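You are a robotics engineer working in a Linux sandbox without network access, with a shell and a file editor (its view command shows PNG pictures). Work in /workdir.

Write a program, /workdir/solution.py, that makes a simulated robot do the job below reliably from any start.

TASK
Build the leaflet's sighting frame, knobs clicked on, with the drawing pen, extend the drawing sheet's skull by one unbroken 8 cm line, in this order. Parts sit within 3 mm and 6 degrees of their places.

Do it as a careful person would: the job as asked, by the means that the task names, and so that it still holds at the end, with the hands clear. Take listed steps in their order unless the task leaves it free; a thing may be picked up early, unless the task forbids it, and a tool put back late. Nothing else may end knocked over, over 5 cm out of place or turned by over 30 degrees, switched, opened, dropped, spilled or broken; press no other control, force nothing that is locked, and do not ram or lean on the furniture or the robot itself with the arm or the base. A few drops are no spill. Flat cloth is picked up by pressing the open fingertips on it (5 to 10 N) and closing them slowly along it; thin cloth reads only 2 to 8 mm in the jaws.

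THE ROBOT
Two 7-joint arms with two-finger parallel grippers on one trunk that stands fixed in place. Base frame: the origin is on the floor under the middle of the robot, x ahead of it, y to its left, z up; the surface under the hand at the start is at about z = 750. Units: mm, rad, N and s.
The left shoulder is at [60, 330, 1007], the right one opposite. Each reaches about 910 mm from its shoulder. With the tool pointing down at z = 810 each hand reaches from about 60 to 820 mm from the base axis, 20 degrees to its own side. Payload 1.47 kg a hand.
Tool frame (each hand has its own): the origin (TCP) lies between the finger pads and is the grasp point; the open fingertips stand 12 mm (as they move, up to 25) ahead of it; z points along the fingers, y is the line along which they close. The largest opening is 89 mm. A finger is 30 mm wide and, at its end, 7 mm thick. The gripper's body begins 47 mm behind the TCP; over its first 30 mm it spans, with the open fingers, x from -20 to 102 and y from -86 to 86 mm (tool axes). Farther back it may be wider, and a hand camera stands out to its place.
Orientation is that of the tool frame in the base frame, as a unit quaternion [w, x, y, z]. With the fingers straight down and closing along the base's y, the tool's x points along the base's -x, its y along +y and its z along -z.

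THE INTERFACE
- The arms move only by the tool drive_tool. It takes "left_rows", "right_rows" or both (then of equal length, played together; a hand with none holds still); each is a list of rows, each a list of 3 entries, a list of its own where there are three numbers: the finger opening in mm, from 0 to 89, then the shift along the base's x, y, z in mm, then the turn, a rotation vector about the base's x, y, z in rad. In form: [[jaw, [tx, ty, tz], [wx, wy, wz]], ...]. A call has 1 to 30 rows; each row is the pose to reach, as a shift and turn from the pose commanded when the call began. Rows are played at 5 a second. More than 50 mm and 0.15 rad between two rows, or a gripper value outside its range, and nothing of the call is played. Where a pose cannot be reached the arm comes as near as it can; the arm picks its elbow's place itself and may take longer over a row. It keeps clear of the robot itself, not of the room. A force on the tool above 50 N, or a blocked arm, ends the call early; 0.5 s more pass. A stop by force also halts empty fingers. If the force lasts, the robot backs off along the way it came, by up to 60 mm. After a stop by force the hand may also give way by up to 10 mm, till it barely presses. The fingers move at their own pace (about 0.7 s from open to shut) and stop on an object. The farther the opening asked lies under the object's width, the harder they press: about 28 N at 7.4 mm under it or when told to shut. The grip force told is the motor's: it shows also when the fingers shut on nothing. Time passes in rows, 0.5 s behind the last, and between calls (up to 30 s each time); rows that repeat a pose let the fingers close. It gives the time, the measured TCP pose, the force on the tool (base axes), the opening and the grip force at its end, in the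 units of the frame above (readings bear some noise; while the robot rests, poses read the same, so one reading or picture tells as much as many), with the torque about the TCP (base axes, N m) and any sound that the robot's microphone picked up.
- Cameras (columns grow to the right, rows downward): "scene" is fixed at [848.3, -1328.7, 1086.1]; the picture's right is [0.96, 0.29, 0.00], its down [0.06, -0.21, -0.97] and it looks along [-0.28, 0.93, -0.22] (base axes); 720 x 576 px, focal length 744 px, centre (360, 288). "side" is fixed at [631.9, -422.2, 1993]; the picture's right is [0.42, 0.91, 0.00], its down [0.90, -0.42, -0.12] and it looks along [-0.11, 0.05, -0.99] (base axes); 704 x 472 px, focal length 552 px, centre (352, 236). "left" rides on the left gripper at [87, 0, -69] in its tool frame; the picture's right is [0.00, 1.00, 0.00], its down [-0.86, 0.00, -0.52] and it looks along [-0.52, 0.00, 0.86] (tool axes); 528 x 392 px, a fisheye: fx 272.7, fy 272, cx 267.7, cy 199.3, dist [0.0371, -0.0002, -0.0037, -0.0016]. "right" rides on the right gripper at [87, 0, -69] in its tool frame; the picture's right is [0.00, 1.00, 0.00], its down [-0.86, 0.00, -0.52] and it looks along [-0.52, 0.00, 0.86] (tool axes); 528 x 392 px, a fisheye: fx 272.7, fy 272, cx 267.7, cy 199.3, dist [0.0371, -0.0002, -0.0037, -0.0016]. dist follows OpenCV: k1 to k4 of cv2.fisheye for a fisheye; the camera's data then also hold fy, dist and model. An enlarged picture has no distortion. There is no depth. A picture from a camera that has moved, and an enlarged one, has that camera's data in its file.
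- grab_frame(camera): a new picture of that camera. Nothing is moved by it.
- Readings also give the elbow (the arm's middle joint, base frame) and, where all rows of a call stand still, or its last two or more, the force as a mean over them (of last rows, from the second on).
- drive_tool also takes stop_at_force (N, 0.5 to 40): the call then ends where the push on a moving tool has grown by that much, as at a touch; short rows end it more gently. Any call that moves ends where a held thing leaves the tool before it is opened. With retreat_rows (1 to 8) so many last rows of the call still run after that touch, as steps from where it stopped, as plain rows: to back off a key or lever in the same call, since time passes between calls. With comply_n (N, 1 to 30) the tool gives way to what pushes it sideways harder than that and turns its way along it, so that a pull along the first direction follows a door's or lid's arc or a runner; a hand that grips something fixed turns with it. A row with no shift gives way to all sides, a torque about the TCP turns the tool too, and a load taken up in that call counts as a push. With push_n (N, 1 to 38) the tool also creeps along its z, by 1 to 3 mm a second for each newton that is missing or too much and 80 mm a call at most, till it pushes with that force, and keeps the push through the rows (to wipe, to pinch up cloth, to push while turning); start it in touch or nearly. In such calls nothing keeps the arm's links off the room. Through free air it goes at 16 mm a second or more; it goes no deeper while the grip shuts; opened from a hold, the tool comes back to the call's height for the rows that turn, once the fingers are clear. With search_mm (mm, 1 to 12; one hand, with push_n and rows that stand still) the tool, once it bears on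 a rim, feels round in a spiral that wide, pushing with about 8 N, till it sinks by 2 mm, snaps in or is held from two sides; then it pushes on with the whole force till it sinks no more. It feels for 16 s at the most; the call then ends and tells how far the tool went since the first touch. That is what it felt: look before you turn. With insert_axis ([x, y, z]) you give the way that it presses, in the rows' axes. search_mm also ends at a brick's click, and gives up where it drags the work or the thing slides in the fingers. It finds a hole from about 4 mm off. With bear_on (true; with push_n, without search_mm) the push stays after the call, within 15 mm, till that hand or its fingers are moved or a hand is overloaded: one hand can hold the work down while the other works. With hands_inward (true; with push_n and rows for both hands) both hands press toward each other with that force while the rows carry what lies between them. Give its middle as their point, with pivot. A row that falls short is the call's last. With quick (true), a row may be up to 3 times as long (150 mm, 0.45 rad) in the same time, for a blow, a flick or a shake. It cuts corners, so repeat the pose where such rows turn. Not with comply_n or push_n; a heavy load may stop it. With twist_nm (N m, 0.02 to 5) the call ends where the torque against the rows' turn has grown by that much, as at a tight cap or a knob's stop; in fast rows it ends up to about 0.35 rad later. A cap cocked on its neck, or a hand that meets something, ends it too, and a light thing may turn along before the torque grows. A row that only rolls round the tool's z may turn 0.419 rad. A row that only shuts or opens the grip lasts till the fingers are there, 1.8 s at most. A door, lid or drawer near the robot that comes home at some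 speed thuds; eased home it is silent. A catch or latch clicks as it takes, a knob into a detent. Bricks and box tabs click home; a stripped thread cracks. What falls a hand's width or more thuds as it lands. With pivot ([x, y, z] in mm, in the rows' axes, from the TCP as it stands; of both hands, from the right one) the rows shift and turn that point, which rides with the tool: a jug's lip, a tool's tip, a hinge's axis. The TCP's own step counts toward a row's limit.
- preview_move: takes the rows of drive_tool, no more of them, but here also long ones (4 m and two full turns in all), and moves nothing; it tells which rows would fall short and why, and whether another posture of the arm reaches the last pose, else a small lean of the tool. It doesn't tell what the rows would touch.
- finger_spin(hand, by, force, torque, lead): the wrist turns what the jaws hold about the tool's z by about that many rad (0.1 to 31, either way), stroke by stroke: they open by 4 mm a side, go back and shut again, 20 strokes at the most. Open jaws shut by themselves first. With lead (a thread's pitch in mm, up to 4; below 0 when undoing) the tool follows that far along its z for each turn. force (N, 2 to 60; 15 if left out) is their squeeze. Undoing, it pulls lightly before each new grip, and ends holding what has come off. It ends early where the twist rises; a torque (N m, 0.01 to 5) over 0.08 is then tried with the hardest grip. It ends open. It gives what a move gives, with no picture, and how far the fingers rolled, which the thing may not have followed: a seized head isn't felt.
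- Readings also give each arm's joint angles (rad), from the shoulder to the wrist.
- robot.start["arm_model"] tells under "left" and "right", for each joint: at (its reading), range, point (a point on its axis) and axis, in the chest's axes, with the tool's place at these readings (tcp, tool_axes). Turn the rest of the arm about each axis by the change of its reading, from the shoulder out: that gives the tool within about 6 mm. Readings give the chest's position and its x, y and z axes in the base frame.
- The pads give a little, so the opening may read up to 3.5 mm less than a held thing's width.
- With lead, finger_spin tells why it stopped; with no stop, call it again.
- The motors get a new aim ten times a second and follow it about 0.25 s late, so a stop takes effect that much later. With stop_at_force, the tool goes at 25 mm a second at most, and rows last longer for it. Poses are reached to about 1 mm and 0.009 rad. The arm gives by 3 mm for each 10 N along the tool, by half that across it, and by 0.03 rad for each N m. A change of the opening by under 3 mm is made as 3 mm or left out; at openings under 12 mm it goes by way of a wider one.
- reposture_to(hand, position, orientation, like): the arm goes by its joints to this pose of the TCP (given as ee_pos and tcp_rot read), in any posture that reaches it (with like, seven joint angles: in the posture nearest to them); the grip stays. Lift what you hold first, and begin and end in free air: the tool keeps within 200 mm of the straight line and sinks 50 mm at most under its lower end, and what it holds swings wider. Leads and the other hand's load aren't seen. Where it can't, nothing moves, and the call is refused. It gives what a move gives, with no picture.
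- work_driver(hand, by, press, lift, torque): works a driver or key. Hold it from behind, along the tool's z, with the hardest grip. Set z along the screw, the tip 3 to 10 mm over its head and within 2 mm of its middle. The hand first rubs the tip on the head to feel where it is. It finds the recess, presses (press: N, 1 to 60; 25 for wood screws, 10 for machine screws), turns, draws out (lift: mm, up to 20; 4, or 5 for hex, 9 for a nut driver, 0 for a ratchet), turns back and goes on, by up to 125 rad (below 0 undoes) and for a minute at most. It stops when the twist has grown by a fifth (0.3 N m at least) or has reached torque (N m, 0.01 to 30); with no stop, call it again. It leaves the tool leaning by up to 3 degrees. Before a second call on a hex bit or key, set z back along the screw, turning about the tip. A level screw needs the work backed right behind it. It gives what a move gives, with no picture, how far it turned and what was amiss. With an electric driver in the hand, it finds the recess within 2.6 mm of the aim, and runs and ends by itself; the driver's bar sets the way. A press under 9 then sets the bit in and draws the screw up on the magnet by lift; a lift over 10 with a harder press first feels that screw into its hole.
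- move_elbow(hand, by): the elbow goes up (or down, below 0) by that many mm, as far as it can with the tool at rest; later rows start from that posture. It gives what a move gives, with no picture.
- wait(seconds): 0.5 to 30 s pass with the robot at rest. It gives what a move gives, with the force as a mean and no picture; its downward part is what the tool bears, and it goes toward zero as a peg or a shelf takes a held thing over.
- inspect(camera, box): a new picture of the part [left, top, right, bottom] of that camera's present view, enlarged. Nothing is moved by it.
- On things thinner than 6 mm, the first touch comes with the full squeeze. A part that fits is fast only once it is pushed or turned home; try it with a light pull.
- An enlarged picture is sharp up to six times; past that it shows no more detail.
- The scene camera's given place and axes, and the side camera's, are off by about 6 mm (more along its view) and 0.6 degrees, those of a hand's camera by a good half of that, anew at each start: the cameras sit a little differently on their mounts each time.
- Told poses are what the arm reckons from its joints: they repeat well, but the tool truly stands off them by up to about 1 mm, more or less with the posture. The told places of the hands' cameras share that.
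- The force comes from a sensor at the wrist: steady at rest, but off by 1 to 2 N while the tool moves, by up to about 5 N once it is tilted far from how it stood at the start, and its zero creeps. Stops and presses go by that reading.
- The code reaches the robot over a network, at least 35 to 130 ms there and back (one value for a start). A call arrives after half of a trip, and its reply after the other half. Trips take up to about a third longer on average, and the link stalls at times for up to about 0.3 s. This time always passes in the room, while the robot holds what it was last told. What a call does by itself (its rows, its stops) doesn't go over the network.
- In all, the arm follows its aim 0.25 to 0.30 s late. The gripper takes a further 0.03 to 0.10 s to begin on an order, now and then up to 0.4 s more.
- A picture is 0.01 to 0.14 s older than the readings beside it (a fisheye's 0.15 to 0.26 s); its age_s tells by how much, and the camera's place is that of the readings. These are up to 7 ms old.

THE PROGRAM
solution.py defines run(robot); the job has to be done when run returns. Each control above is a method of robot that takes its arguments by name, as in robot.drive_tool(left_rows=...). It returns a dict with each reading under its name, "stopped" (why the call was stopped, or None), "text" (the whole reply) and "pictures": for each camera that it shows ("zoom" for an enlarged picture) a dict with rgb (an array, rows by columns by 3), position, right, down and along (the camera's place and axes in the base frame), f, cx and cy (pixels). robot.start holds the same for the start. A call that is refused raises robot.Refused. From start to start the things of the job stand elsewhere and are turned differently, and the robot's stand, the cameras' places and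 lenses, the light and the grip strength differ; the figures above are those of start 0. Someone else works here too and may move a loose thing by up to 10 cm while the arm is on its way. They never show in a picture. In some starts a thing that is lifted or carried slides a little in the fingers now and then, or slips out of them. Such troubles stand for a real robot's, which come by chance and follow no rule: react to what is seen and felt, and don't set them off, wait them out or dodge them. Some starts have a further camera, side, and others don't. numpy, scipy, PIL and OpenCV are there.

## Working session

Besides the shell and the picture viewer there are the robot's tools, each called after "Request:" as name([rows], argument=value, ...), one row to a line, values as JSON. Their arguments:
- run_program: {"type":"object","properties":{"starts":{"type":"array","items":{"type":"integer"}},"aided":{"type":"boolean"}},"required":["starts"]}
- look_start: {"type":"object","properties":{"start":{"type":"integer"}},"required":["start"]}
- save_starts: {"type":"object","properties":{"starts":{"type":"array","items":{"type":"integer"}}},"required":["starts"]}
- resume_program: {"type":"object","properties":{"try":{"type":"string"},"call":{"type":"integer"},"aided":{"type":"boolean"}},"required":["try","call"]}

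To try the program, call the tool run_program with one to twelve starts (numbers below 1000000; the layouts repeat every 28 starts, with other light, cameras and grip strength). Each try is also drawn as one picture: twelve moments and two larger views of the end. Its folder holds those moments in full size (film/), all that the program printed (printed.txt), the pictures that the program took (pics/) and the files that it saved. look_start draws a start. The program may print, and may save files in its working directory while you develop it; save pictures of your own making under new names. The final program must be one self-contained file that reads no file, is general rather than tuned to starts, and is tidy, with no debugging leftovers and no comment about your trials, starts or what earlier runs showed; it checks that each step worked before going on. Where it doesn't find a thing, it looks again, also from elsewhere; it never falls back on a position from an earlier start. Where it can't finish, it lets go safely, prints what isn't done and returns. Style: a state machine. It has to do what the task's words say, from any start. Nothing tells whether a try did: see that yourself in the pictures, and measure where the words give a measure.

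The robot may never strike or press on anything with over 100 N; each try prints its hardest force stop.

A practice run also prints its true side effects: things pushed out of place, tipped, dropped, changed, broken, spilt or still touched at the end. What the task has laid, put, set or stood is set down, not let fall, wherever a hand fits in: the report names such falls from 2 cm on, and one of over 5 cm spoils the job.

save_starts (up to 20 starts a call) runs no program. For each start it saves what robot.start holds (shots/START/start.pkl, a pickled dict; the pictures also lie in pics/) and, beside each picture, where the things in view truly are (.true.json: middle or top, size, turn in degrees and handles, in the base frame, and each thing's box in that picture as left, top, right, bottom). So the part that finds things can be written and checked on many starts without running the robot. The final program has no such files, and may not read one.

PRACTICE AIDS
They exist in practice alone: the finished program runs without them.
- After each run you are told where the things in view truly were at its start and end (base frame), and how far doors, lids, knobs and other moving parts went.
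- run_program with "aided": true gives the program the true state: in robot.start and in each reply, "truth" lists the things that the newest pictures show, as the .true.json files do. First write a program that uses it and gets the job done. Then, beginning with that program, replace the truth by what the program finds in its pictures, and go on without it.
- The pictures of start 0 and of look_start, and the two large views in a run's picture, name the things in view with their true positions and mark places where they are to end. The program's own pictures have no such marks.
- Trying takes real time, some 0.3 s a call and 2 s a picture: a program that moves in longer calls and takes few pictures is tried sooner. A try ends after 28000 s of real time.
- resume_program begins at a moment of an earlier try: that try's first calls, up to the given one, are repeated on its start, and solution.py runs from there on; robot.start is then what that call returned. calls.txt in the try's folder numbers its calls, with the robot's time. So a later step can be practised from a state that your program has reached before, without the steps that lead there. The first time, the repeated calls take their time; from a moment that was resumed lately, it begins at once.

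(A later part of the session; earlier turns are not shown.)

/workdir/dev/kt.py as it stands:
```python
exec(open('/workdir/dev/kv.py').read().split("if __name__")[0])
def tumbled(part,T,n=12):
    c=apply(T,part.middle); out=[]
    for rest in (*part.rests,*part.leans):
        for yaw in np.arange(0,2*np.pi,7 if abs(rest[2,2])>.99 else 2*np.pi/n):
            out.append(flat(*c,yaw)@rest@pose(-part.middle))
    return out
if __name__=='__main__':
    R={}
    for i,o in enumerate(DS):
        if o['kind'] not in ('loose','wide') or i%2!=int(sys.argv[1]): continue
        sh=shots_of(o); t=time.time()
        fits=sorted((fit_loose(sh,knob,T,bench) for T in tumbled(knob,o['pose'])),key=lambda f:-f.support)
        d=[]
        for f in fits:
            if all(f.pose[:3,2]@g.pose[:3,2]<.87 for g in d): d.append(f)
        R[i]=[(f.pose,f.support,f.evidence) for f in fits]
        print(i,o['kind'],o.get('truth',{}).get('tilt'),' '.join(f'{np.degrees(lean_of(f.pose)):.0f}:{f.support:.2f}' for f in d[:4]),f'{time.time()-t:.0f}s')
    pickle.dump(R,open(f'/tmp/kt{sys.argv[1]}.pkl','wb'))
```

```bash
cd /workdir && ls && ls runs | tail -12 && wc -l src/* && md5sum solution.py old/solution_048.py
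```

```text
dev
m.png
m1.png
old
pics
runs
shots
solution.py
src
start0
tab.py
tab2.py
050_start104
050_start109
050_start31
050_start4
050_start47
050_start76
051_start31
052_start109
052_start31
052_start4
052_start47
052_start76
   105 src/a_geometry.py
   143 src/b_shapes.py
    52 src/b_solids.py
   236 src/c_fit.py
   242 src/d_parts.py
   158 src/e_search.py
   222 src/f_arm.py
   238 src/g_bench.py
   478 src/h_plan.py
   736 src/j_job.py
  2610 total
50f2d9c0148a9e24f738131f99c14d82  solution.py
95613351fcfeffa33c1f5fad4034ffde  old/solution_048.py
```

```bash
cd /workdir && cat dev/h_knob.py && cat dev/h_drop.py && cat dev/kds.py && cat dev/kr.py && cat dev/kv.py
```

```text
# ======== dev only: the knob is laid down at random tilts again and again (_LOOPS times); frame is not built
def _hook(job):
    _seed(job); rng=_RNG[0]; n=[0]
    f0=Job.find_parts
    def f(self,*a):
        f0(self,*a)
        for k,p in enumerate(self.bench.parts): p.done=k!=5
    Job.find_parts=f
    def toss(self,tilts):
        arm,part,b=self.arm,self.part,self.bench; n[0]+=1
        if n[0]>_LOOPS: return self.give_up
        obs=b.obstacles()
        for k in range(600):
            if k%150==0: want=tilts[min(k//150,len(tilts)-1)]
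            c=[apply(b.base.pose,(rng.uniform(-130,130),rng.uniform(-20,120),0)),np.array([rng.uniform(340,600),rng.uniform(-200,150),0])][rng.integers(2)]
            if c[0]<340: continue
            c[2]=b.level(c)+rng.uniform(22,34)
            T=flat(*c,rng.uniform(0,7))@tipped((want+rng.normal()*8,),rng.uniform(0,360))[0]@pose(-part.middle); goal=T@inverse(arm.held)
            if gaps(T@np.array(part.solids),obs).min()>3 and strain(arm,goal,RISE,34,obs)<6: break
        else: return self.set_down
        self.travel(arm,raised(goal,30)); arm.move(goal); self.let_go(RISE); self.open_wide(arm)
        print('  ** TOSSED',want,_r(c)); part.last_seen,part.pose=c,None; self.setbacks=self.misses=0
        return self.search
    def align(self):
        arm=self.arm; ok=self.holds_still(); c=apply(arm.tool@arm.held,self.part.middle)
        print('  ** HELD',ok,_r(c),_true('knob',c)); _EV.append(f"{int(ok)}/{_true('knob',c).split()[-1:]}")
        return toss(self,[rng.choice([62,70,80]),55,45,30])
    align.__name__='align'; Job.align=align
    use0=Job.use
    def use(self):
        if lean_of(self.arm.tool@self.arm.held)>1 and lean_of(self.arm.tool@self.arm.held)<1.6 and rng.uniform()<0.75:
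            return toss(self,[rng.choice([110,146,146,165,175]),146,130,107])
        return use0(self)
    use.__name__='use'; Job.use=use

# ======== dev only: drops put in by hand, to exercise the recovery
_DROP=[None]; _RNG=[None]; _WANT=[lambda job: False]
_follow0=Arm.follow
def _follow(self,poses,**options):
    if _DROP[0] is None or not self.part or options: return _follow0(self,poses,**options)
    if _DROP[0]>=len(poses):
        _DROP[0]-=len(poses); return _follow0(self,poses,**options)
    k,_DROP[0]=_DROP[0],None
    rows=[[0.0 if i<k else float(max(12.5,self.opening+5)),(T[:3,3]-self.aim[:3,3]).tolist(),turn_between(self.aim,T).tolist()] for i,T in enumerate(poses[:k+3])]
    self.reply=self.robot.drive_tool(**{self.side+'_rows':rows}); self.aim=self.tool
    self.reply=self.robot.drive_tool(**{self.side+'_rows':[[rows[-1][0],[0,0,0],[0,0,0]]]*3})
    print('  ** DROPPED',self.part.name,_r(self.tool[:3,3])); _EV.append('drop')
    return _follow0(self,[self.aim]*2)
Arm.follow=_follow
_travel0=Job.travel
def _travel(self,arm,goal):
    if arm.part and _WANT[0](self):
        _DROP[0]=int(_RNG[0].uniform(0,1)*(norm((goal-arm.aim)[:3,3])/36+1))
    return _travel0(self,arm,goal)
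Job.travel=_travel
def _seed(job):
    _RNG[0]=np.random.default_rng(int(abs(sum(job.robot.start['pictures']['left']['position'])+sum(job.robot.start['right_ee_pos']))*100)+globals().get('_SALT',0))
# collects knob picture pairs (close search pairs, examine pairs) from all logs -> dev/knobs.pkl
exec(open('/workdir/dev/k109.py').read().split("if __name__")[0])
def pack(s): return ({**s.picture,'rgb':cv2.imencode('.png',np.asarray(s.picture['rgb'],np.uint8))[1]},s.camera,s.tool,s.opening)
out=[dict(kind='loose',run='048_start109',shots=[pack(pic(228,'right')),pack(pic(233,'right'))],pose=flat(339.2,-7.4,768))]
for d in sorted(glob.glob('/workdir/runs/0[2-4]*')):
    if not os.path.exists(d+'/trace.txt') or not os.path.exists(d+'/log.pkl'): continue
    t=open(d+'/trace.txt').read()
    if 'search knob' not in t and 'examine knob' not in t: continue
    run=os.path.basename(d); L=Log(run)
    for m in re.finditer(r'(guess|examined)#(\d+) (r12 )?(ev=([\d.]+))?',t):
        i=int(m.group(2))
        if i>=len(L.fits): continue
        f=L.fits[i]
        if f['name']!='knob' or m.group(1)=='guess' and (not m.group(3) or float(m.group(5) or 1)<0.35): continue
        out.append(dict(kind='loose' if m.group(1)=='guess' else 'held',run=run,i=i,shots=[L.raw[k][:4] for k in f['shots']],pose=f['pose'],guess=f['guess'],support=f['support']))
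pickle.dump(out,open('/workdir/dev/knobs.pkl','wb'))
print(len(out),sum(o['kind']=='held' for o in out))
print([(o['run'][:3]+o['run'][9:],o['kind'][0],round(np.degrees(lean_of(o['pose']))),round(o.get('support',0),2)) for o in out])
exec(open("/workdir/dev/kt.py").read().rsplit("if __name__",1)[0])
TRUE={0:107,16:107,25:107,**{i:0 for i in range(5,13)}}
def raw(shot,part,T):
    middle=apply(T,part.middle); steps=np.arange(-20,20.1,0.5)
    frame=pose(middle,np.pi*unit(UP+unit(shot.eye-middle)))
    backdrop=apply(frame,np.stack(np.meshgrid(steps,steps,-15),-1)[:,:,0])
    pixels=shot.project(backdrop)
    return backdrop,np.log(shot.sample(pixels,shot.smooth)+10),shot.sees_pixels(pixels)
def temps(shot,part,poses,backdrop):
    out=[]
    for T in poses:
        points,eye=apply(inverse(T),backdrop[6:-6,6:-6]),apply(inverse(T),shot.eye)
        r=norm(points+(eye-points)*points[...,2:]/(points[...,2:]-eye[2]))+99*(eye[2]>0)
        out.append((part.shape.hides(points,eye),r.astype(np.float16)))
    return out
if not os.path.exists('/tmp/kr.pkl'):
    C={}
    for i,o in enumerate(DS):
        if o['kind']=='held': continue
        P=tumbled(knob,o['pose'],36); C[i]=(P,[(*raw(s,knob,P[0])[1:],temps(s,knob,P,raw(s,knob,P[0])[0])) for s in shots_of(o)])
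    pickle.dump(C,open('/tmp/kr.pkl','wb'))
C=pickle.load(open('/tmp/kr.pkl','rb'))
def ev(th,soft,w,ring,off,hl=True):
    res={}
    for i,(P,V) in C.items():
        sc=0
        for logs,seen,tt in V:
            tint,light=logs@knob.tint,logs[...,1]; bg=np.median(tint[::80]); fg=np.median(tint[28:-28,28:-28])
            brass=np.clip(((tint-bg)/max(fg-bg,.2)-th)/soft,-1,1)
            light=light-np.median(light[28:-28,28:-28])
            if hl: brass=np.where(light>0.35,np.maximum(brass,0),brass)
            dark=np.clip(-light,0,1.2)-off
            m=np.float32(np.dstack([brass,w*dark])*seen[...,None])
            sc=sc+np.array([cv2.matchTemplate(m,np.float32(np.dstack([b,(1+ring)*(r<4.2)-ring*(r<7)])),cv2.TM_CCORR).max()/4 for b,r in tt])
        true=TRUE.get(i,DS[i].get('truth',{}).get('tilt',84)); ok=np.array([abs(np.degrees(lean_of(T))-true)<10 for T in P])
        res[i]=sc[ok].max()-sc[~ok].max()
    return res
if __name__=='__main__':
    for a in eval(sys.argv[1]):
        r=ev(*a); print(a,'median %.0f'%np.median(list(r.values())),' '.join(f'{i}:{r[i]:.0f}' for i in sorted(r,key=r.get)[:9]))
exec(open('/workdir/dev/core.py').read())
DS=pickle.load(open('/workdir/dev/knobs.pkl','rb')); bench=Bench(); knob=bench.parts[5]
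def shots_of(o): return [Shot({**p,'rgb':cv2.imdecode(p['rgb'],1)},c,t,w) for p,c,t,w in o['shots']]
def crop(s,T,n=130,mark=True,text=''):
    u=s.project(apply(T,knob.middle)); r=16*s.scale(T); k=n/(2*r)
    M=np.array([[k,0,-k*(u[0]-r)],[0,k,-k*(u[1]-r)]]); im=cv2.warpAffine((255*(s.rgb/255)**.75).astype(np.uint8),M,(n,n),flags=cv2.INTER_CUBIC)
    if mark:
        P=apply(T,knob.shape.edges(apply(inverse(T),s.eye))[0])
        for x,y in s.project(P)*k+M[:,2]: cv2.circle(im,(int(x*16),int(y*16)),9,(0,255,0),-1,cv2.LINE_AA,4)
    cv2.putText(im,text,(1,11),0,.4,(255,0,255)); return Image.fromarray(im)
if __name__=='__main__':
    mont([crop(s,o['pose'],mark='truth' not in o,text=str(i)*(k==0)) for i,o in enumerate(DS) for k,s in enumerate(shots_of(o))],'/workdir/m.png',12)
```

```bash
cd /workdir && cat src/j_job.py | sed -n 1,400p
```

```text
# ---------------------------------------------------------------------------- the job

MAX_SETBACKS = 12       # for any one part, counting its detours
PRESS = 2.3             # how far under a top the pen or the fingertips are aimed, which gives about 3.5 N


class Job:
    """The state machine.  Each state is a method that returns the next state, or None at the end."""

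    def __init__(self, robot):
        self.robot = robot
        self.arms = [Arm(robot, 'right'), Arm(robot, 'left')]       # the working arm comes first
        self.parked = False                                         # whether the other is out of the way
        self.bench = Bench()
        self.part = self.way = None
        self.setbacks = 0                                           # with this part
        self.misses = 0                                             # of these, since it was last taken
        self.witness = None                                         # the hand that sees how it lies in the jaws
        self.lean = np.zeros(3)                                     # how far its mate stands off its place
        self.leaning = []                                           # the posts that it has pushed outward
        self.home = None                                            # where the pen lay
        self.lines = []                                             # where its line may go
        self.line = None                                            # and where it does, once it is begun
        self.drawn = False

    def run(self):
        state = self.calibrate
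        while state:
            try:
                state = state()
            except Exception as trouble:        # however a step fails, the hands have to end up safe
                print(f'Setback: {trouble}')
                state = self.after_setback(state)
        self.report()

    def after_setback(self, state):
        self.setbacks += 1
        self.misses += 1
        if state in (self.give_up, self.withdraw):
            return self.withdraw if state == self.give_up else None
        return self.recover if self.setbacks <= MAX_SETBACKS else self.give_up

    def report(self):
        loose = [part.name for part in self.bench.parts if part.slot and not part.done]
        missing = [f'seating both {name}s' if loose.count(name) > 1 else f'seating a {name}'
                   for name in dict.fromkeys(loose)]
        missing += ['drawing the line'] * (not self.drawn)
        missing += ['putting the pen back'] * (self.home is not None and not self.bench.pen.done)
        print(f'Not done: {", ".join(missing)}.' if missing else 'The frame is built and the line is drawn.')

    def trusts(self, fit):
        """Whether a fit is good enough.  After a miss all has been looked over anew, so a fainter one will do."""
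        return fit.support > GOOD_FIT - 0.04 * min(self.misses, 3)

    # ------------------------------------------------------------------ getting about

    @property
    def arm(self):
        return self.arms[0]

    def travel(self, arm, goal):
        """Take a hand, and what it holds, to a pose by a free way; with a load, the last stretch by touch."""
        obstacles = [*self.bench.obstacles(), *self.arms[arm is self.arm].solids()]
        start, end = find_route(arm, goal, np.array(obstacles))
        first, second = (arm.model.forward(joints)[0] for joints in (start, end))
        last = (second - goal)[:3, 3]
        near = shifted(goal, unit(last) * min(norm(last), 35 if arm.part else 0))
        if arm.go(first) or arm.swing(start, end) or arm.go(near) or arm.go(goal, step=10, stop_at_force=5):
            raise Trouble(f'the {arm.side} arm was stopped on its way')

    def park(self, arm):
        side = np.sign(arm.shoulder[1])
        self.travel(arm, hand_down((150, 700 * side, 1150), 0.4 * side))

    def stand_back(self, arm):
        """Take a hand to where it overlooks its side of the table; until the job is begun, elsewhere each time."""
        shift = 70 * circle(5)[self.setbacks % 5] * (self.part is None and self.setbacks > 0)
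        goal = hand_down(shift + (400, 170 if arm.side == 'left' else -220, 1090), 0.0, 0.35)
        try:
            self.travel(arm, goal)
        except Blocked:
            self.retreat(arm)
            self.travel(arm, goal)

    def take_turn(self, arm):
        """Make `arm` the working one, with the other parked at its side."""
        if arm is not self.arm:
            self.arms.reverse()
            self.parked = False
        if not self.parked:
            try:
                self.park(self.arms[1])
            except Blocked:
                self.stand_back(arm)
                self.park(self.arms[1])
            self.parked = True

    def open_wide(self, arm):
        """Open the jaws, out of the camera's way, as far as there is room beside and above them."""
        obstacles = self.bench.obstacles()

        def room(opening):
            return gaps([raised(arm.aim, dz) @ hand_solids(opening) for dz in range(0, 151, 15)], obstacles)

        needed = np.minimum(room(arm.jaw), 3)
        free = [opening for opening in np.arange(WIDE_OPEN, arm.jaw + 3, -10) if np.all(room(opening) >= needed)]
        if free:
            arm.set_jaw(free[0])

    def view(self, points, goal):
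        """An enlarged picture, of some points and at least 125 mm across, from a tool pose; None if there is none."""
        try:
            self.travel(self.arm, goal)
        except Blocked:
            return None
        return self.arm.zoom(points, max(10, (125 - np.ptp(points, axis=0).max()) / 2))

    # ------------------------------------------------------------------ finding things

    def calibrate(self):
        """Find how the cameras sit on the hands."""
        for arm in self.arms:
            arm.go(at_height(arm.aim, max(arm.aim[2, 3], 1090)))
            if self.setbacks:
                self.stand_back(arm)
            if not arm.calibrate():
                raise Trouble(f'the {arm.side} camera does not show its fingers')
        return self.survey

    def survey(self):
        """Look over the table with both hands and find the board, the base and the leaflet."""
        bench, shots = self.bench, {}
        self.parked = False
        for arm in self.arms:
            self.stand_back(arm)
            shots[arm.side] = arm.look()
        if self.part is None:
            self.find_large(bench.board, shots['left'], 100, 300, range(-180, 0, 2))
            self.find_large(bench.base, shots['right'], -150, 330, range(0, 360, 3))
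            self.find_large(bench.leaflet, shots['right'], -600, 220, range(-110, -70, 2))
            self.find_parts(shots['left'], shots['right'])
        else:
            for thing in (bench.board, bench.base, bench.leaflet):
                self.find_again(thing, list(shots.values()))
        return self.resume

    def find_large(self, thing, shot, y, reach, degrees):
        """Find one of the large things in an overview, unless an earlier one has shown it."""
        if thing.pose is None:
            search = OutlineSearch(shot, thing, np.array([400, y, TABLE_Z]), reach, 3)
            guesses = [T for _, T in search.best(STANDING, np.radians(degrees), 4)]
            found = best_fit([shot], thing.shape, guesses, ON_A_TOP, self.bench.screens())
            if not self.trusts(found):
                raise Trouble(f'the {thing.name} was not found')
            thing.pose = levelled(found.pose, TABLE_Z)

    def find_again(self, thing, shots):
        """Follow a large thing if the overviews show it, with the parts on it, clearly better in another place."""
        bench, screens, old = self.bench, self.arm.screens(), thing.pose
        if self.misses < 2 and bench.backing(thing, old, shots, screens) > SURE_FIT:
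            return
        yaws, others = yaw_of(old) + np.radians(range(-45, 46, 3)), screens + bench.screens(thing, *bench.riders(thing))
        places = [levelled(best_fit(shots, thing.shape, [T], ON_A_TOP, others).pose, TABLE_Z)
                  for shot in shots for _, T in OutlineSearch(shot, thing, old[:3, 3], 130, 3).best(STANDING, yaws, 5)]
        bench.move(thing, max([old, *places], key=lambda T: bench.backing(thing, T, shots, screens) + 0.1 * (T is old)))

    def find_parts(self, left, right):
        """Take the parts to be in their places on the board; the small ones may stand beside it."""
        bench, board = self.bench, self.bench.board
        parts = [part for part in bench.parts if part.slot]
        board.pose = max(turned_poses(board.pose, 2), key=lambda T: sum(
            best_fit([left], part.shape, [T @ pose(part.slot)], IN_A_SLOT).support for part in parts[:3]))
        for part in parts:
            part.pose = board.pose @ pose(part.slot)
            if part.tint is None or any(search_colour(shot, part.tint, 1.8 * part.height, apply(part.pose, part.middle),
                                                      10 + part.height) for shot in (left, right)):
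                continue
            spots = search_colour(right, part.tint, 1.8 * part.height, [400, -150, TABLE_Z] + part.middle, 330)
            spots = [spot for spot in spots if not bench.covers(board, spot)]
            part.pose = flat(*spots[0][:2], TABLE_Z) if spots else None

    def search(self):
        """Look for a part whose place is not known: twice where it was last seen, then twice all over the table."""
        part = self.part
        near = np.array([600, -50, TABLE_Z]) if part.last_seen is None else np.r_[part.last_seen[:2], TABLE_Z]
        spots = [np.array([x, y, TABLE_Z]) for x in (370, 650) for y in range(-420, 621, 260)]
        spots.sort(key=lambda spot: norm(spot - near))

        def merit(fit):
            return fit.evidence - max(0, norm(fit.pose[:3, 3] - near) - 250) / 3000

        found = Fit(pose(near))
        rounds = ([near], False, 0.5), ([near], True, 0.5), (spots, False, 0.5), (spots, True, 0.42)
        for places, again, needed in rounds:
            for spot in places:
                if merit(found) < needed:
                    found = max([found, *self.look_round(spot, again)], key=merit)
        if merit(found) < 0.35:
            print(f'The {part.name} cannot be found.')
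            return self.give_up
        part.pose = settled(part, found.pose, self.bench)
        return self.take_stock

    def look_round(self, spot, again):
        """Close fits of what may be the part round a spot; looking `again` is aslant, and follows fainter leads."""
        part, slant, count = self.part, again * 0.3 * circle(3)[self.setbacks % 3], 6 if again else 3
        self.take_turn(min(self.arms, key=lambda arm: norm(spot - arm.shoulder) - 200 * (arm is self.arm)))
        wide = self.spot_part(square(spot, SEARCH_REACH), 340, SEARCH_REACH, slant, self.bench.known_places(part))
        leads = [fit for fit in wide[:count] if fit.evidence > max(0.4 - count / 50, wide[0].evidence - count / 30)]
        return [fit for lead in leads for fit in self.spot_part(corners(part, lead.pose), 200, 12, slant, [lead.pose])]

    def spot_part(self, points, distance, reach, slant, hints):
        """Look at some points from two sides; the poses, within `reach` of their middle, that the part may have."""
        distance = max(distance, 1.4 * np.ptp(points[:, :2], axis=0).max() * (reach < SEARCH_REACH))
        shots = [self.view(points, goal) for goal in two_outlooks(self.arm, points, distance, self.bench, slant)]
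        spot = np.r_[points.mean(0)[:2], TABLE_Z]
        return guess_poses(shots, self.part, spot, reach, self.bench, hints) if shots and all(shots) else []

    def take_stock(self):
        """A part that was lost may turn out to be in its seat."""
        part, bench = self.part, self.bench
        if part.name == 'knob' and norm(apply(part.pose, part.middle) - apply(bench.seat(part), 13 * UP)) < 4:
            part.pose = bench.seat(part)
            return self.press
        if part.slot and is_near(part, bench.seat(part), 2.5):
            part.pose, part.done = bench.seat(part), True
        return self.choose

    # ------------------------------------------------------------------ taking a part

    def choose(self):
        """Pick the next part, and the arm and grip that suit both its place and where it goes."""
        part = next((part for part in self.bench.parts if not part.done), None)
        if part is not self.part:
            self.part, self.setbacks, self.misses = part, 0, 0
        if part is None:
            return self.withdraw
        if self.setbacks > MAX_SETBACKS:
            return self.give_up
        if part.pose is None:
            return self.search
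        way = self.plan()
        if way is None:
            raise Trouble(f'there is no way to take the {part.name}')
        self.way, part.pose = way, way.starts[0]
        if way.purpose == 'tip up':
            return self.brace
        self.take_turn(way.arm)
        return self.approach

    def planner(self, T):
        if self.part is not self.bench.pen:
            return Planner(self.bench, self.part, T, self.arms)
        return PenPlanner(self.bench, T, self.arms, T if self.home is None else self.home, self.lines, self.drawn)

    def plan(self):
        """A way for the part.  One that is hemmed in, or was missed again and again, is dragged clear first."""
        bench, part = self.bench, self.part
        way = self.planner(part.pose).way()
        if way is None and not part.rests and not stands(part.pose):
            way = plan_tipping(bench, part, part.pose, self.arms)
        if self.setbacks and not self.arms[1].part and (way is None or self.misses % 4 == 3):
            return plan_drag(bench, part, self.arms) or way
        return way

    def approach(self):
        """Hover over the part and see exactly where it is."""
        arm, part, T = self.arm, self.part, self.part.pose
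        hover = over(T @ self.way.grip)
        aside = hover[:3, 1] * np.sign(hover[:3, 1] @ (arm.shoulder - hover[:3, 3]))
        self.travel(arm, shifted(hover, part.peek * aside * (abs(aside[2]) < 0.2)))
        self.open_wide(arm)
        views, others = [(arm.zoom(corners(part)), part.shape)], self.bench.screens(part)
        if lean_of(T) > 0.02:
            found = fit_shape(views, T, LYING, pivot(part, T), others)
            part.pose = found.pose
        else:
            found = fit_shape(views, T, STANDING_FREE if part.tint else IN_A_SLOT, others=others)
            foot = apply(found.pose, 0 * UP if part.peek else part.middle)
            part.pose = flat(*foot[:2], T[2, 3], yaw_of(found.pose))
        if not self.trusts(found):
            raise Trouble(f'the {part.name} is not where it was')
        return self.drag if self.way.purpose == 'drag' else self.grasp

    def grasp(self):
        arm, part, way = self.arm, self.part, self.way
        goal = part.pose @ way.grip
        arm.set_jaw(way.width + way.play)
        arm.move(backed(goal, STAND_OFF))
        if arm.move(goal, 10, stop_at_force=4):
            if norm((arm.tool - goal)[:3, 3]) > 3:
                raise Trouble(f'the fingers met something beside the {part.name}')
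            arm.move(raised(arm.aim, 1))
        self.take_hold(goal)
        return self.take_over if self.arms[1].part else self.lift

    def take_hold(self, goal):
        """Close the jaws on the part, which the way's grip would have at the tool pose `goal`."""
        arm, part, way = self.arm, self.part, self.way
        arm.set_jaw(0)
        if not -3.5 < arm.opening - way.width < 1.5:
            raise Trouble(f'the fingers missed the {part.name}')
        if part is self.bench.pen and self.home is None:
            self.home = part.pose
        arm.part, arm.held = part, shifted(inverse(way.grip), apply(inverse(arm.tool), goal[:3, 3]) * (1, 0, 1))
        part.pose, self.misses, self.witness = None, 0, None if part is self.bench.pen else arm

    def lift(self):
        if self.arm.move(raised(self.arm.aim, 30), 10):
            raise Trouble(f'the {self.part.name} does not come free')
        return self.use

    def use(self):
        """Go on with the held part."""
        self.take_turn(self.arm)
        if self.way.purpose == 'draw':
            return self.poise if self.line else self.read_sketch
        return {'seat': self.carry, 'present': self.present}.get(self.way.purpose, self.lay)

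    def holds_still(self, close_up=None):
        """Whether the holding hand sees the part about where it was in the jaws; if so, that is noted exactly."""
        arm, part = self.arm, self.part
        shots = arm.zoom(corners(part, arm.tool @ arm.held), 15), close_up
        found = fit_shape([(shot, part.edge_on or part.shape) for shot in shots], arm.tool @ arm.held,
                          SLID_DOWN if part.name == 'knob' else IN_THE_JAWS, arm.tool)
        held = inverse(arm.tool) @ found.pose
        slide = apply(held @ inverse(arm.held), (0, 0, 20)) - (0, 0, 20)
        if found.support < SURE_FIT or norm(slide) > 2.8 or norm(turn_between(held, arm.held)) > 0.035:
            return False
        arm.held = held
        return True

    def check_hold(self, close_up=None):
        if self.witness is self.arm and not self.holds_still(close_up):
            raise Trouble(f'the {self.part.name} has slid in the jaws')

    def let_go(self, rise):
        arm, part = self.arm, self.part
        part.pose, arm.part, self.misses = arm.tool @ arm.held, None, 0
        arm.set_jaw(self.way.width + TIGHT_PLAY)
        arm.move(raised(arm.aim, rise), 20)

    def lay(self):
        """Set the held part down at the end of its way."""
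        arm, part, end = self.arm, self.part, self.way.end
        self.travel(arm, raised(end @ inverse(arm.held), 35))
        self.check_hold()
        goal = end @ inverse(arm.held)
        arm.move(raised(goal, 25))
        arm.move(raised(goal, -6), 5, stop_at_force=3)
        if (arm.tool - goal)[2, 3] > 20:
            raise Trouble(f'something is in the way of the {part.name}')
        self.let_go(RISE)
        part.pose = settled(part, end, self.bench)
        self.setbacks += 1
        return self.check if self.way.purpose == 'put back' and self.drawn else self.choose

    # ------------------------------------------------------------------ detours

    def drag(self):
        """Draw the part into the open under the closed fingertips."""
        arm, part, way = self.arm, self.part, self.way
        touch, stroke = part.pose @ way.grip, (way.end - way.starts[0])[:3, 3]
        arm.set_jaw(0)
        arm.move(raised(touch, 10))
        arm.move(raised(touch, -6), 2, stop_at_force=2)
        arm.move(at_height(touch, arm.tool[2, 3] - PRESS))
        arm.move(shifted(arm.aim, stroke), 3, stop_at_force=12)
        arm.move(raised(arm.aim, RISE), 10)
        self.open_wide(arm)
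        part.last_seen, part.pose = apply(part.pose, part.middle) + stroke, None
        self.setbacks += 1
        self.misses += 1
        return self.search

    def brace(self):
        """Stand the other hand's fingertips behind the far edge of a lying plate."""
        other, goal = self.arms[self.way.arm is self.arm], self.way.backstop
        self.take_turn(other)
        other.set_jaw(0)
        self.travel(other, raised(goal, 15))
        if other.move(raised(goal, -5), 2, stop_at_force=2):
            other.move(raised(other.aim, -PRESS))
        self.arms.reverse()
        self.parked = False
        return self.tip_up

    def tip_up(self):
        """Push the plate against the other hand, swing it up and take it by its faces."""
        arm, goal = self.arm, self.way.path[-1]
        start, *arc = (raised(T, -3) for T in self.way.path[:-1])
        arm.set_jaw(TIPPING_JAW)
        self.travel(arm, raised(start, 18))
        if arm.move(start, 2, stop_at_force=8) or arm.follow(arc) or arm.move(goal, 4, stop_at_force=8):
            raise Trouble(f'the {self.part.name} does not come up')
        self.take_hold(goal)
        arm.move(backed(arm.aim, 70), 10)
        return self.examine

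    def present(self):
```

```bash
cd /workdir && cat src/j_job.py | sed -n 400,740p
```

```text
    def present(self):
        """Hold the part upright for the other hand, which goes on from here."""
        arm, part = self.arm, self.part
        self.travel(arm, self.way.end @ inverse(arm.held))
        self.check_hold()
        arm.move(self.way.end @ inverse(arm.held))
        part.pose = arm.tool @ arm.held
        solids = inverse(arm.tool) @ arm.model.solids(arm.joints, self.way.width + TIGHT_PLAY)
        self.bench.helper = Thing('helping hand', finger_blocks(arm.opening), solids, arm.tool)
        self.arms.reverse()
        return self.choose

    def take_over(self):
        """Both hands hold the part: the one that brought it lets go."""
        giver = self.arms[1]
        giver.part = self.bench.helper.pose = None
        giver.set_jaw(giver.opening + TIGHT_PLAY)
        giver.move(backed(giver.aim, 90), 15)
        self.parked = False
        return self.lift

    # ------------------------------------------------------------------ seating a part

    def seat(self):
        """The held part's pose in its seat, turned as its way has it."""
        seat = self.bench.seat(self.part)
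        return min(turned_poses(seat, self.part.turns), key=lambda T: norm(turn_between(T, self.way.end)))

    def goal(self):
        """Where the tool has to be for the held part to sit in its seat."""
        return shifted(self.seat(), self.lean) @ inverse(self.arm.held)

    def carry(self):
        self.lean = np.zeros(3)
        self.travel(self.arm, raised(self.goal(), self.part.entry + HOVER))
        return self.align

    def align(self):
        """See how the part lies in the jaws and where its seat is, and line them up."""
        arm, part, bench, base = self.arm, self.part, self.bench, self.bench.base
        eye = (arm.tool @ arm.mount)[:3, 3]
        mate = min(part.mates, key=lambda mate: norm(mate.pose[:3, 3] - eye), default=None)
        mouth = apply(mate.pose, mate.top) if mate else apply(self.seat(), UP * part.entry)
        close = arm.zoom([mouth, mouth + HOVER * UP], 18)
        self.check_hold(close)
        views = [(shot, base.shape) for shot in (arm.zoom(corners(base), 5), close)]
        found = fit_shape(views, base.pose, AS_IT_WAS, others=[*bench.screens(base), *arm.screens()])
        if self.trusts(found):
            bench.move(base, levelled(found.pose, TABLE_Z))
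        elif mate is None or bench.fit_seated(mate, close, arm.screens()).support < GOOD_FIT:
            raise Trouble('the base is not where it was')
        if len(part.mates) == 1:
            self.lean = bench.lean(mate, close, arm.screens())
        arm.move(raised(self.goal(), part.entry + 2), 10)
        return self.insert

    def insert(self):
        """Lower the part until it touches; where it lands on a rim, feel round for the opening."""
        arm, part, goal = self.arm, self.part, self.goal()
        for feel in (True, True, False):
            touched = arm.move(raised(goal, part.fall or -3), 5, stop_at_force=5)
            if not (touched or part.fall or arm.move(raised(goal, -9), 1, stop_at_force=2)):
                raise Trouble(f'the {part.name} meets no seat')
            short = (arm.tool - goal)[2, 3] - part.fall
            if short < (7.5 if part.name == 'knob' else 3.5):
                return self.release
            if feel:
                arm.follow([arm.aim] * 2, push_n=8, search_mm=3, insert_axis=[0, 0, -1])
                arm.move(at_height(goal, arm.tool[2, 3] + 1))
        raise Trouble(f'the {part.name} stops {short:.0f} mm short of its seat')

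    def release(self):
        self.let_go(lift_off(self.part))
        self.part.pose = shifted(self.seat(), self.lean)
        return self.press if self.part.name == 'knob' else self.check

    def reach_for(self, part, grips, opening):
        """The tool's pose for one of the grips on a seated part, or None.  The other arm takes over if it has to."""
        ways = [Way(turned_poses(part.pose, part.turns), grip, opening, 0, 0) for grip in grips]
        for arm in self.arms:
            for way in reachable(ways, [arm], self.bench.obstacles(part)):
                self.take_turn(arm)
                return way.starts[0] @ way.grip
        return None

    def press(self):
        """Push a knob home with the closed fingertips, taking out the arm's sideways give."""
        touch = self.reach_for(self.part, [hand_down((0, 0, self.part.height + fingertip(0)))], 0)
        if touch is None:
            raise Trouble('the knob is out of reach')
        arm = self.arm
        arm.set_jaw(0)
        self.travel(arm, raised(touch, 12))
        arm.sounds = ''
        arm.move(raised(touch, -4), 4, stop_at_force=3)
        for _ in range(16):
            if 'snap' in arm.sounds or arm.force[2] > 42:
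                break
            arm.move(shifted(arm.aim, [*(touch - arm.tool)[:2, 3], -np.clip(0.3 * (48 - arm.force[2]), 1, 3)]))
        home = 'snap' in arm.sounds or arm.force[2] > 42 and abs(arm.tool - touch)[2, 3] < 2
        arm.move(raised(touch, 40), 4)
        if not home:
            raise Trouble('the knob did not click')
        return self.check

    def check(self):
        """See that the part is where it belongs."""
        arm, part, bench = self.arm, self.part, self.bench
        self.open_wide(arm)
        shot = arm.zoom(corners(part))
        found = fit_shape([(shot, part.edge_on or part.shape)], part.pose, JUST_PLACED, pivot(part, part.pose),
                          bench.screens(part))
        placed, part.pose = part.pose, found.pose
        if found.support < GOOD_FIT or not is_near(part, placed, 15 if part is bench.pen else 3):
            raise Trouble(f'the {part.name} is not in its place')
        part.pose, part.done = placed, True
        self.leaning = [post for post in part.mates
                        if part.in_grooves and norm(bench.lean(post, shot, tilts=(0.0, 0.02, 0.04))) > 1.8]
        return self.true_up

    def true_up(self):
        """Each post that the part has pushed outward is drawn upright by its pin, where a hand fits in."""
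        if not self.leaning:
            return self.choose
        post = self.leaning.pop()
        goal = self.reach_for(post, grips_at(post.height + 12, (np.pi / 2,)), 28)
        if goal is None:
            return self.true_up
        arm = self.arm
        arm.set_jaw(28)
        self.travel(arm, raised(goal, 25))
        if arm.move(goal, 8, stop_at_force=4):
            raise Trouble('the fingers met the top of a post')
        arm.set_jaw(0)
        if arm.opening < 4:
            raise Trouble('the fingers missed the pin of a post')
        arm.set_jaw(28)
        arm.move(raised(goal, RISE))
        return self.true_up

    # ------------------------------------------------------------------ drawing

    def read_sheet(self, centre, side):
        """A top view of the sheet round a point, taken past one side of the held pen; None if there is none."""
        centre, reach = np.r_[centre[:2], SHEET_Z], 130
        goal = outlook(self.arm, centre, 270, self.bench.obstacles(), bearing=(0.15, 0.4 * side, 0))
        shot = goal is not None and self.view(square(centre, reach), goal)
        return InkView(shot, centre, reach, self.arm.screens()) if shot else None

    def read_sketch(self):
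        """Find the sketch round the pen's place, and the lines that could extend it.  Of two views, the clearer."""
        for offset in [0 * UP, *140 * circle(6)]:
            views = [self.read_sheet(self.home[:3, 3] + offset, side) for side in (1, -1)]
            for view in sorted(filter(None, views), key=lambda view: -len(view.sketch)):
                self.lines = plan_lines(view.sketch, view) if view.shows_all() else []
                if self.lines:
                    return self.poise if self.stroke() else self.go_on
        raise Trouble('the sketch was not found')

    def stroke(self):
        return plan_stroke(present_hold(self.arm), self.lines, self.bench.obstacles())

    def pen_down(self):
        """The line that suits the hold, and the tool's pose with the pen standing at its start."""
        way = self.stroke()
        if way is None:
            raise Trouble('the pen cannot be brought to the sketch')
        return way.path, way.end @ way.grip

    def poise(self):
        """Hold the pen upright over the sketch, where the other hand sees exactly how it lies in the jaws."""
        arm, goal = self.arm, self.pen_down()[1]
        high = within_reach(arm, raised(goal, 200))
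        self.travel(arm, raised(goal, 30) if high is None else arm.model.forward(high)[0])
        if not self.look_from_the_side() and not self.witness:
            raise Trouble('the pen cannot be seen from the side')
        self.take_turn(arm)
        return self.draw

    def draw(self):
        """Stand the pen on the sketch and draw the line in one stroke."""
        arm = self.arm
        (start, end), goal = self.pen_down()
        self.travel(arm, raised(goal, 25))
        arm.rest()
        unloaded = arm.force[2]
        arm.move(raised(goal, -8), 1, stop_at_force=2)
        goal = at_height(goal, arm.tool[2, 3] - PRESS)
        arm.move(goal)
        arm.rest()
        if arm.force[2] - unloaded < 1.5:
            raise Trouble('the pen does not bear on the paper')
        self.line, self.lines, heading = (start, end), [(start, end)], unit(end - start)
        arm.move(shifted(goal, end - start), 1)
        arm.go(shifted(arm.aim, np.clip((end - self.pen_tip()) @ heading, 0, 16) * heading), step=1)
        arm.move(raised(arm.aim, 30), 6)
        return self.check_line

    def pen_tip(self):
        """Where the tip is, as far as the holding hand can tell: the paper's drag prises the pen sideways."""
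        arm, pen = self.arm, self.part
        T = arm.tool @ arm.held
        grip = shifted(arm.tool, apply(T, pen.holds[0]) - arm.tool[:3, 3])
        found = fit_shape([(arm.zoom(corners(pen, T), 15), pen.shape)], T, PRISED, grip)
        return (found.pose if found.support > GOOD_FIT else T)[:3, 3]

    def check_line(self):
        """See that the ink runs all the way; else the line is taken up where it stops."""
        start, end = self.line
        heading = unit(end - start)
        views = (self.read_sheet((start + end) / 2 + offset, side)
                 for offset in [0 * UP, *50 * circle(4)] for side in (1, -1))
        stops = (view.follow(start, end) for view in views if view)
        stop = next((stop for stop in stops if stop is not None), None)
        if stop is None:
            print('The line is drawn, but it cannot be seen whole.')
        elif (end - stop) @ heading > 6:
            self.lines = [(stop - heading, stop + (end - stop) @ heading * heading)]
            raise Trouble('the line stops short')
        self.drawn = True
        return self.go_on

    # ------------------------------------------------------------------ setbacks and endings

    def recover(self):
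        """Get clear, and forget where the part was unless it is still held."""
        part = self.part
        if part is None:
            return self.calibrate
        if self.arms[1].part:
            self.retreat(self.arm)
            self.arms.reverse()
            self.bench.helper.pose = None
            self.way = replace(self.way, purpose='present', end=part.pose, width=self.arm.opening)
        arm = self.arm
        if arm.part and arm.opening < 1.5:
            part.pose, arm.part = arm.tool @ arm.held, None
        if part.pose is not None:
            part.last_seen, part.pose, part.done = apply(part.pose, part.middle), None, False
        self.retreat(arm)
        return self.examine if arm.part else self.survey

    def examine(self):
        """Hold the part up and see anew how it lies in the jaws.

        The holding hand sees it end on, and may take a faint view for a slide: from the second miss on, only the
        other hand is believed.
        """
        arm = self.arm
        self.take_turn(arm)
        self.travel(arm, hand_down((400, 0.2 * arm.shoulder[1], 1120)))
        self.witness = self.arms[1] if self.look_from_the_side() else None
        if self.part is not self.bench.pen and self.holds_still() and self.misses < 2:
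            self.witness = arm
        return self.survey

    def look_from_the_side(self):
        """Whether the other hand, looking along the jaws' closing line, sees the held part; if so, it is noted."""
        (arm, other), part = self.arms, self.part
        centre, closing = arm.tool[:3, 3] - (15 + part.size / 2) * UP, arm.tool[:3, 1]
        closing *= np.sign(closing @ (other.shoulder - centre))
        obstacles = np.array([*self.bench.obstacles(), *arm.solids()])
        goal = outlook(other, centre, 190 + part.size, obstacles, 3 * closing)
        if goal is None:
            return False
        self.parked = False
        self.travel(other, goal)
        side, own = (hand.zoom(centre, 20 + 1.3 * part.size) for hand in (other, arm))
        found = fit_held(side, own, part, arm.tool @ arm.held)
        if found.support > SURE_FIT:
            arm.held = inverse(arm.tool) @ found.pose
        return found.support > SURE_FIT

    def retreat(self, arm):
        """Take a hand straight up, letting go of all but the part that it carries."""
        if not arm.part:
            arm.set_jaw(min(WIDE_OPEN, arm.opening + TIGHT_PLAY))
        arm.move(raised(arm.aim, np.clip(1000 - arm.aim[2, 3], 60, 150)), 10)
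        if not arm.part:
            self.open_wide(arm)

    def resume(self):
        """Go on after a survey.  A hold that neither hand can make out is given up for a new one."""
        if not self.arm.part:
            return self.choose
        return self.go_on if self.witness or not self.part.rests else self.set_down

    def go_on(self):
        """Plan anew from how the part lies in the jaws.  A hold that fails again and again is not kept."""
        arm, part = self.arm, self.part
        hold, planner = present_hold(arm), self.planner(arm.tool @ arm.held)
        can_set_down = part.rests and over_bare_table(arm, self.bench) is not None
        keep = self.misses < 3 and abs(arm.opening - self.way.width) < 4
        way = planner.way_from(hold, keep) or (None if can_set_down or keep else planner.way_from(hold, True))
        if way is None and not can_set_down:
            raise Trouble(f'there is no way on with the {part.name} as it is held')
        self.way = way or self.way
        return self.use if way else self.set_down

    def set_down(self):
        """Put the part on the bare table, to take it anew."""
        if not self.lower_load():
            raise Trouble(f'there is no place to set the {self.part.name} down')
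        self.part.last_seen, self.part.pose = self.arm.tool[:3, 3], None
        self.setbacks += 1
        return self.search

    def lower_load(self, anywhere=False):
        """Lower the held part until it touches and let go; False if the bare table is out of reach."""
        arm = self.arm
        self.take_turn(arm)
        goal = arm.aim if anywhere else over_bare_table(arm, self.bench)
        if goal is None:
            return False
        self.travel(arm, goal)
        arm.move(at_height(goal, TABLE_Z), 10, stop_at_force=3)
        self.let_go(RISE)
        return True

    def give_up(self):
        """Set down what is held: on the bare table, or else right below."""
        if self.arms[1].part:
            self.arms.reverse()
            self.bench.helper.pose = self.part.pose = None
            self.parked = False
        if self.arm.part and not self.lower_load():
            self.lower_load(anywhere=True)
        return self.withdraw

    def withdraw(self):
        for arm in self.arms[:1 if self.parked else 2]:
            self.park(arm)
        return None


def run(robot):
    Job(robot).run()
```

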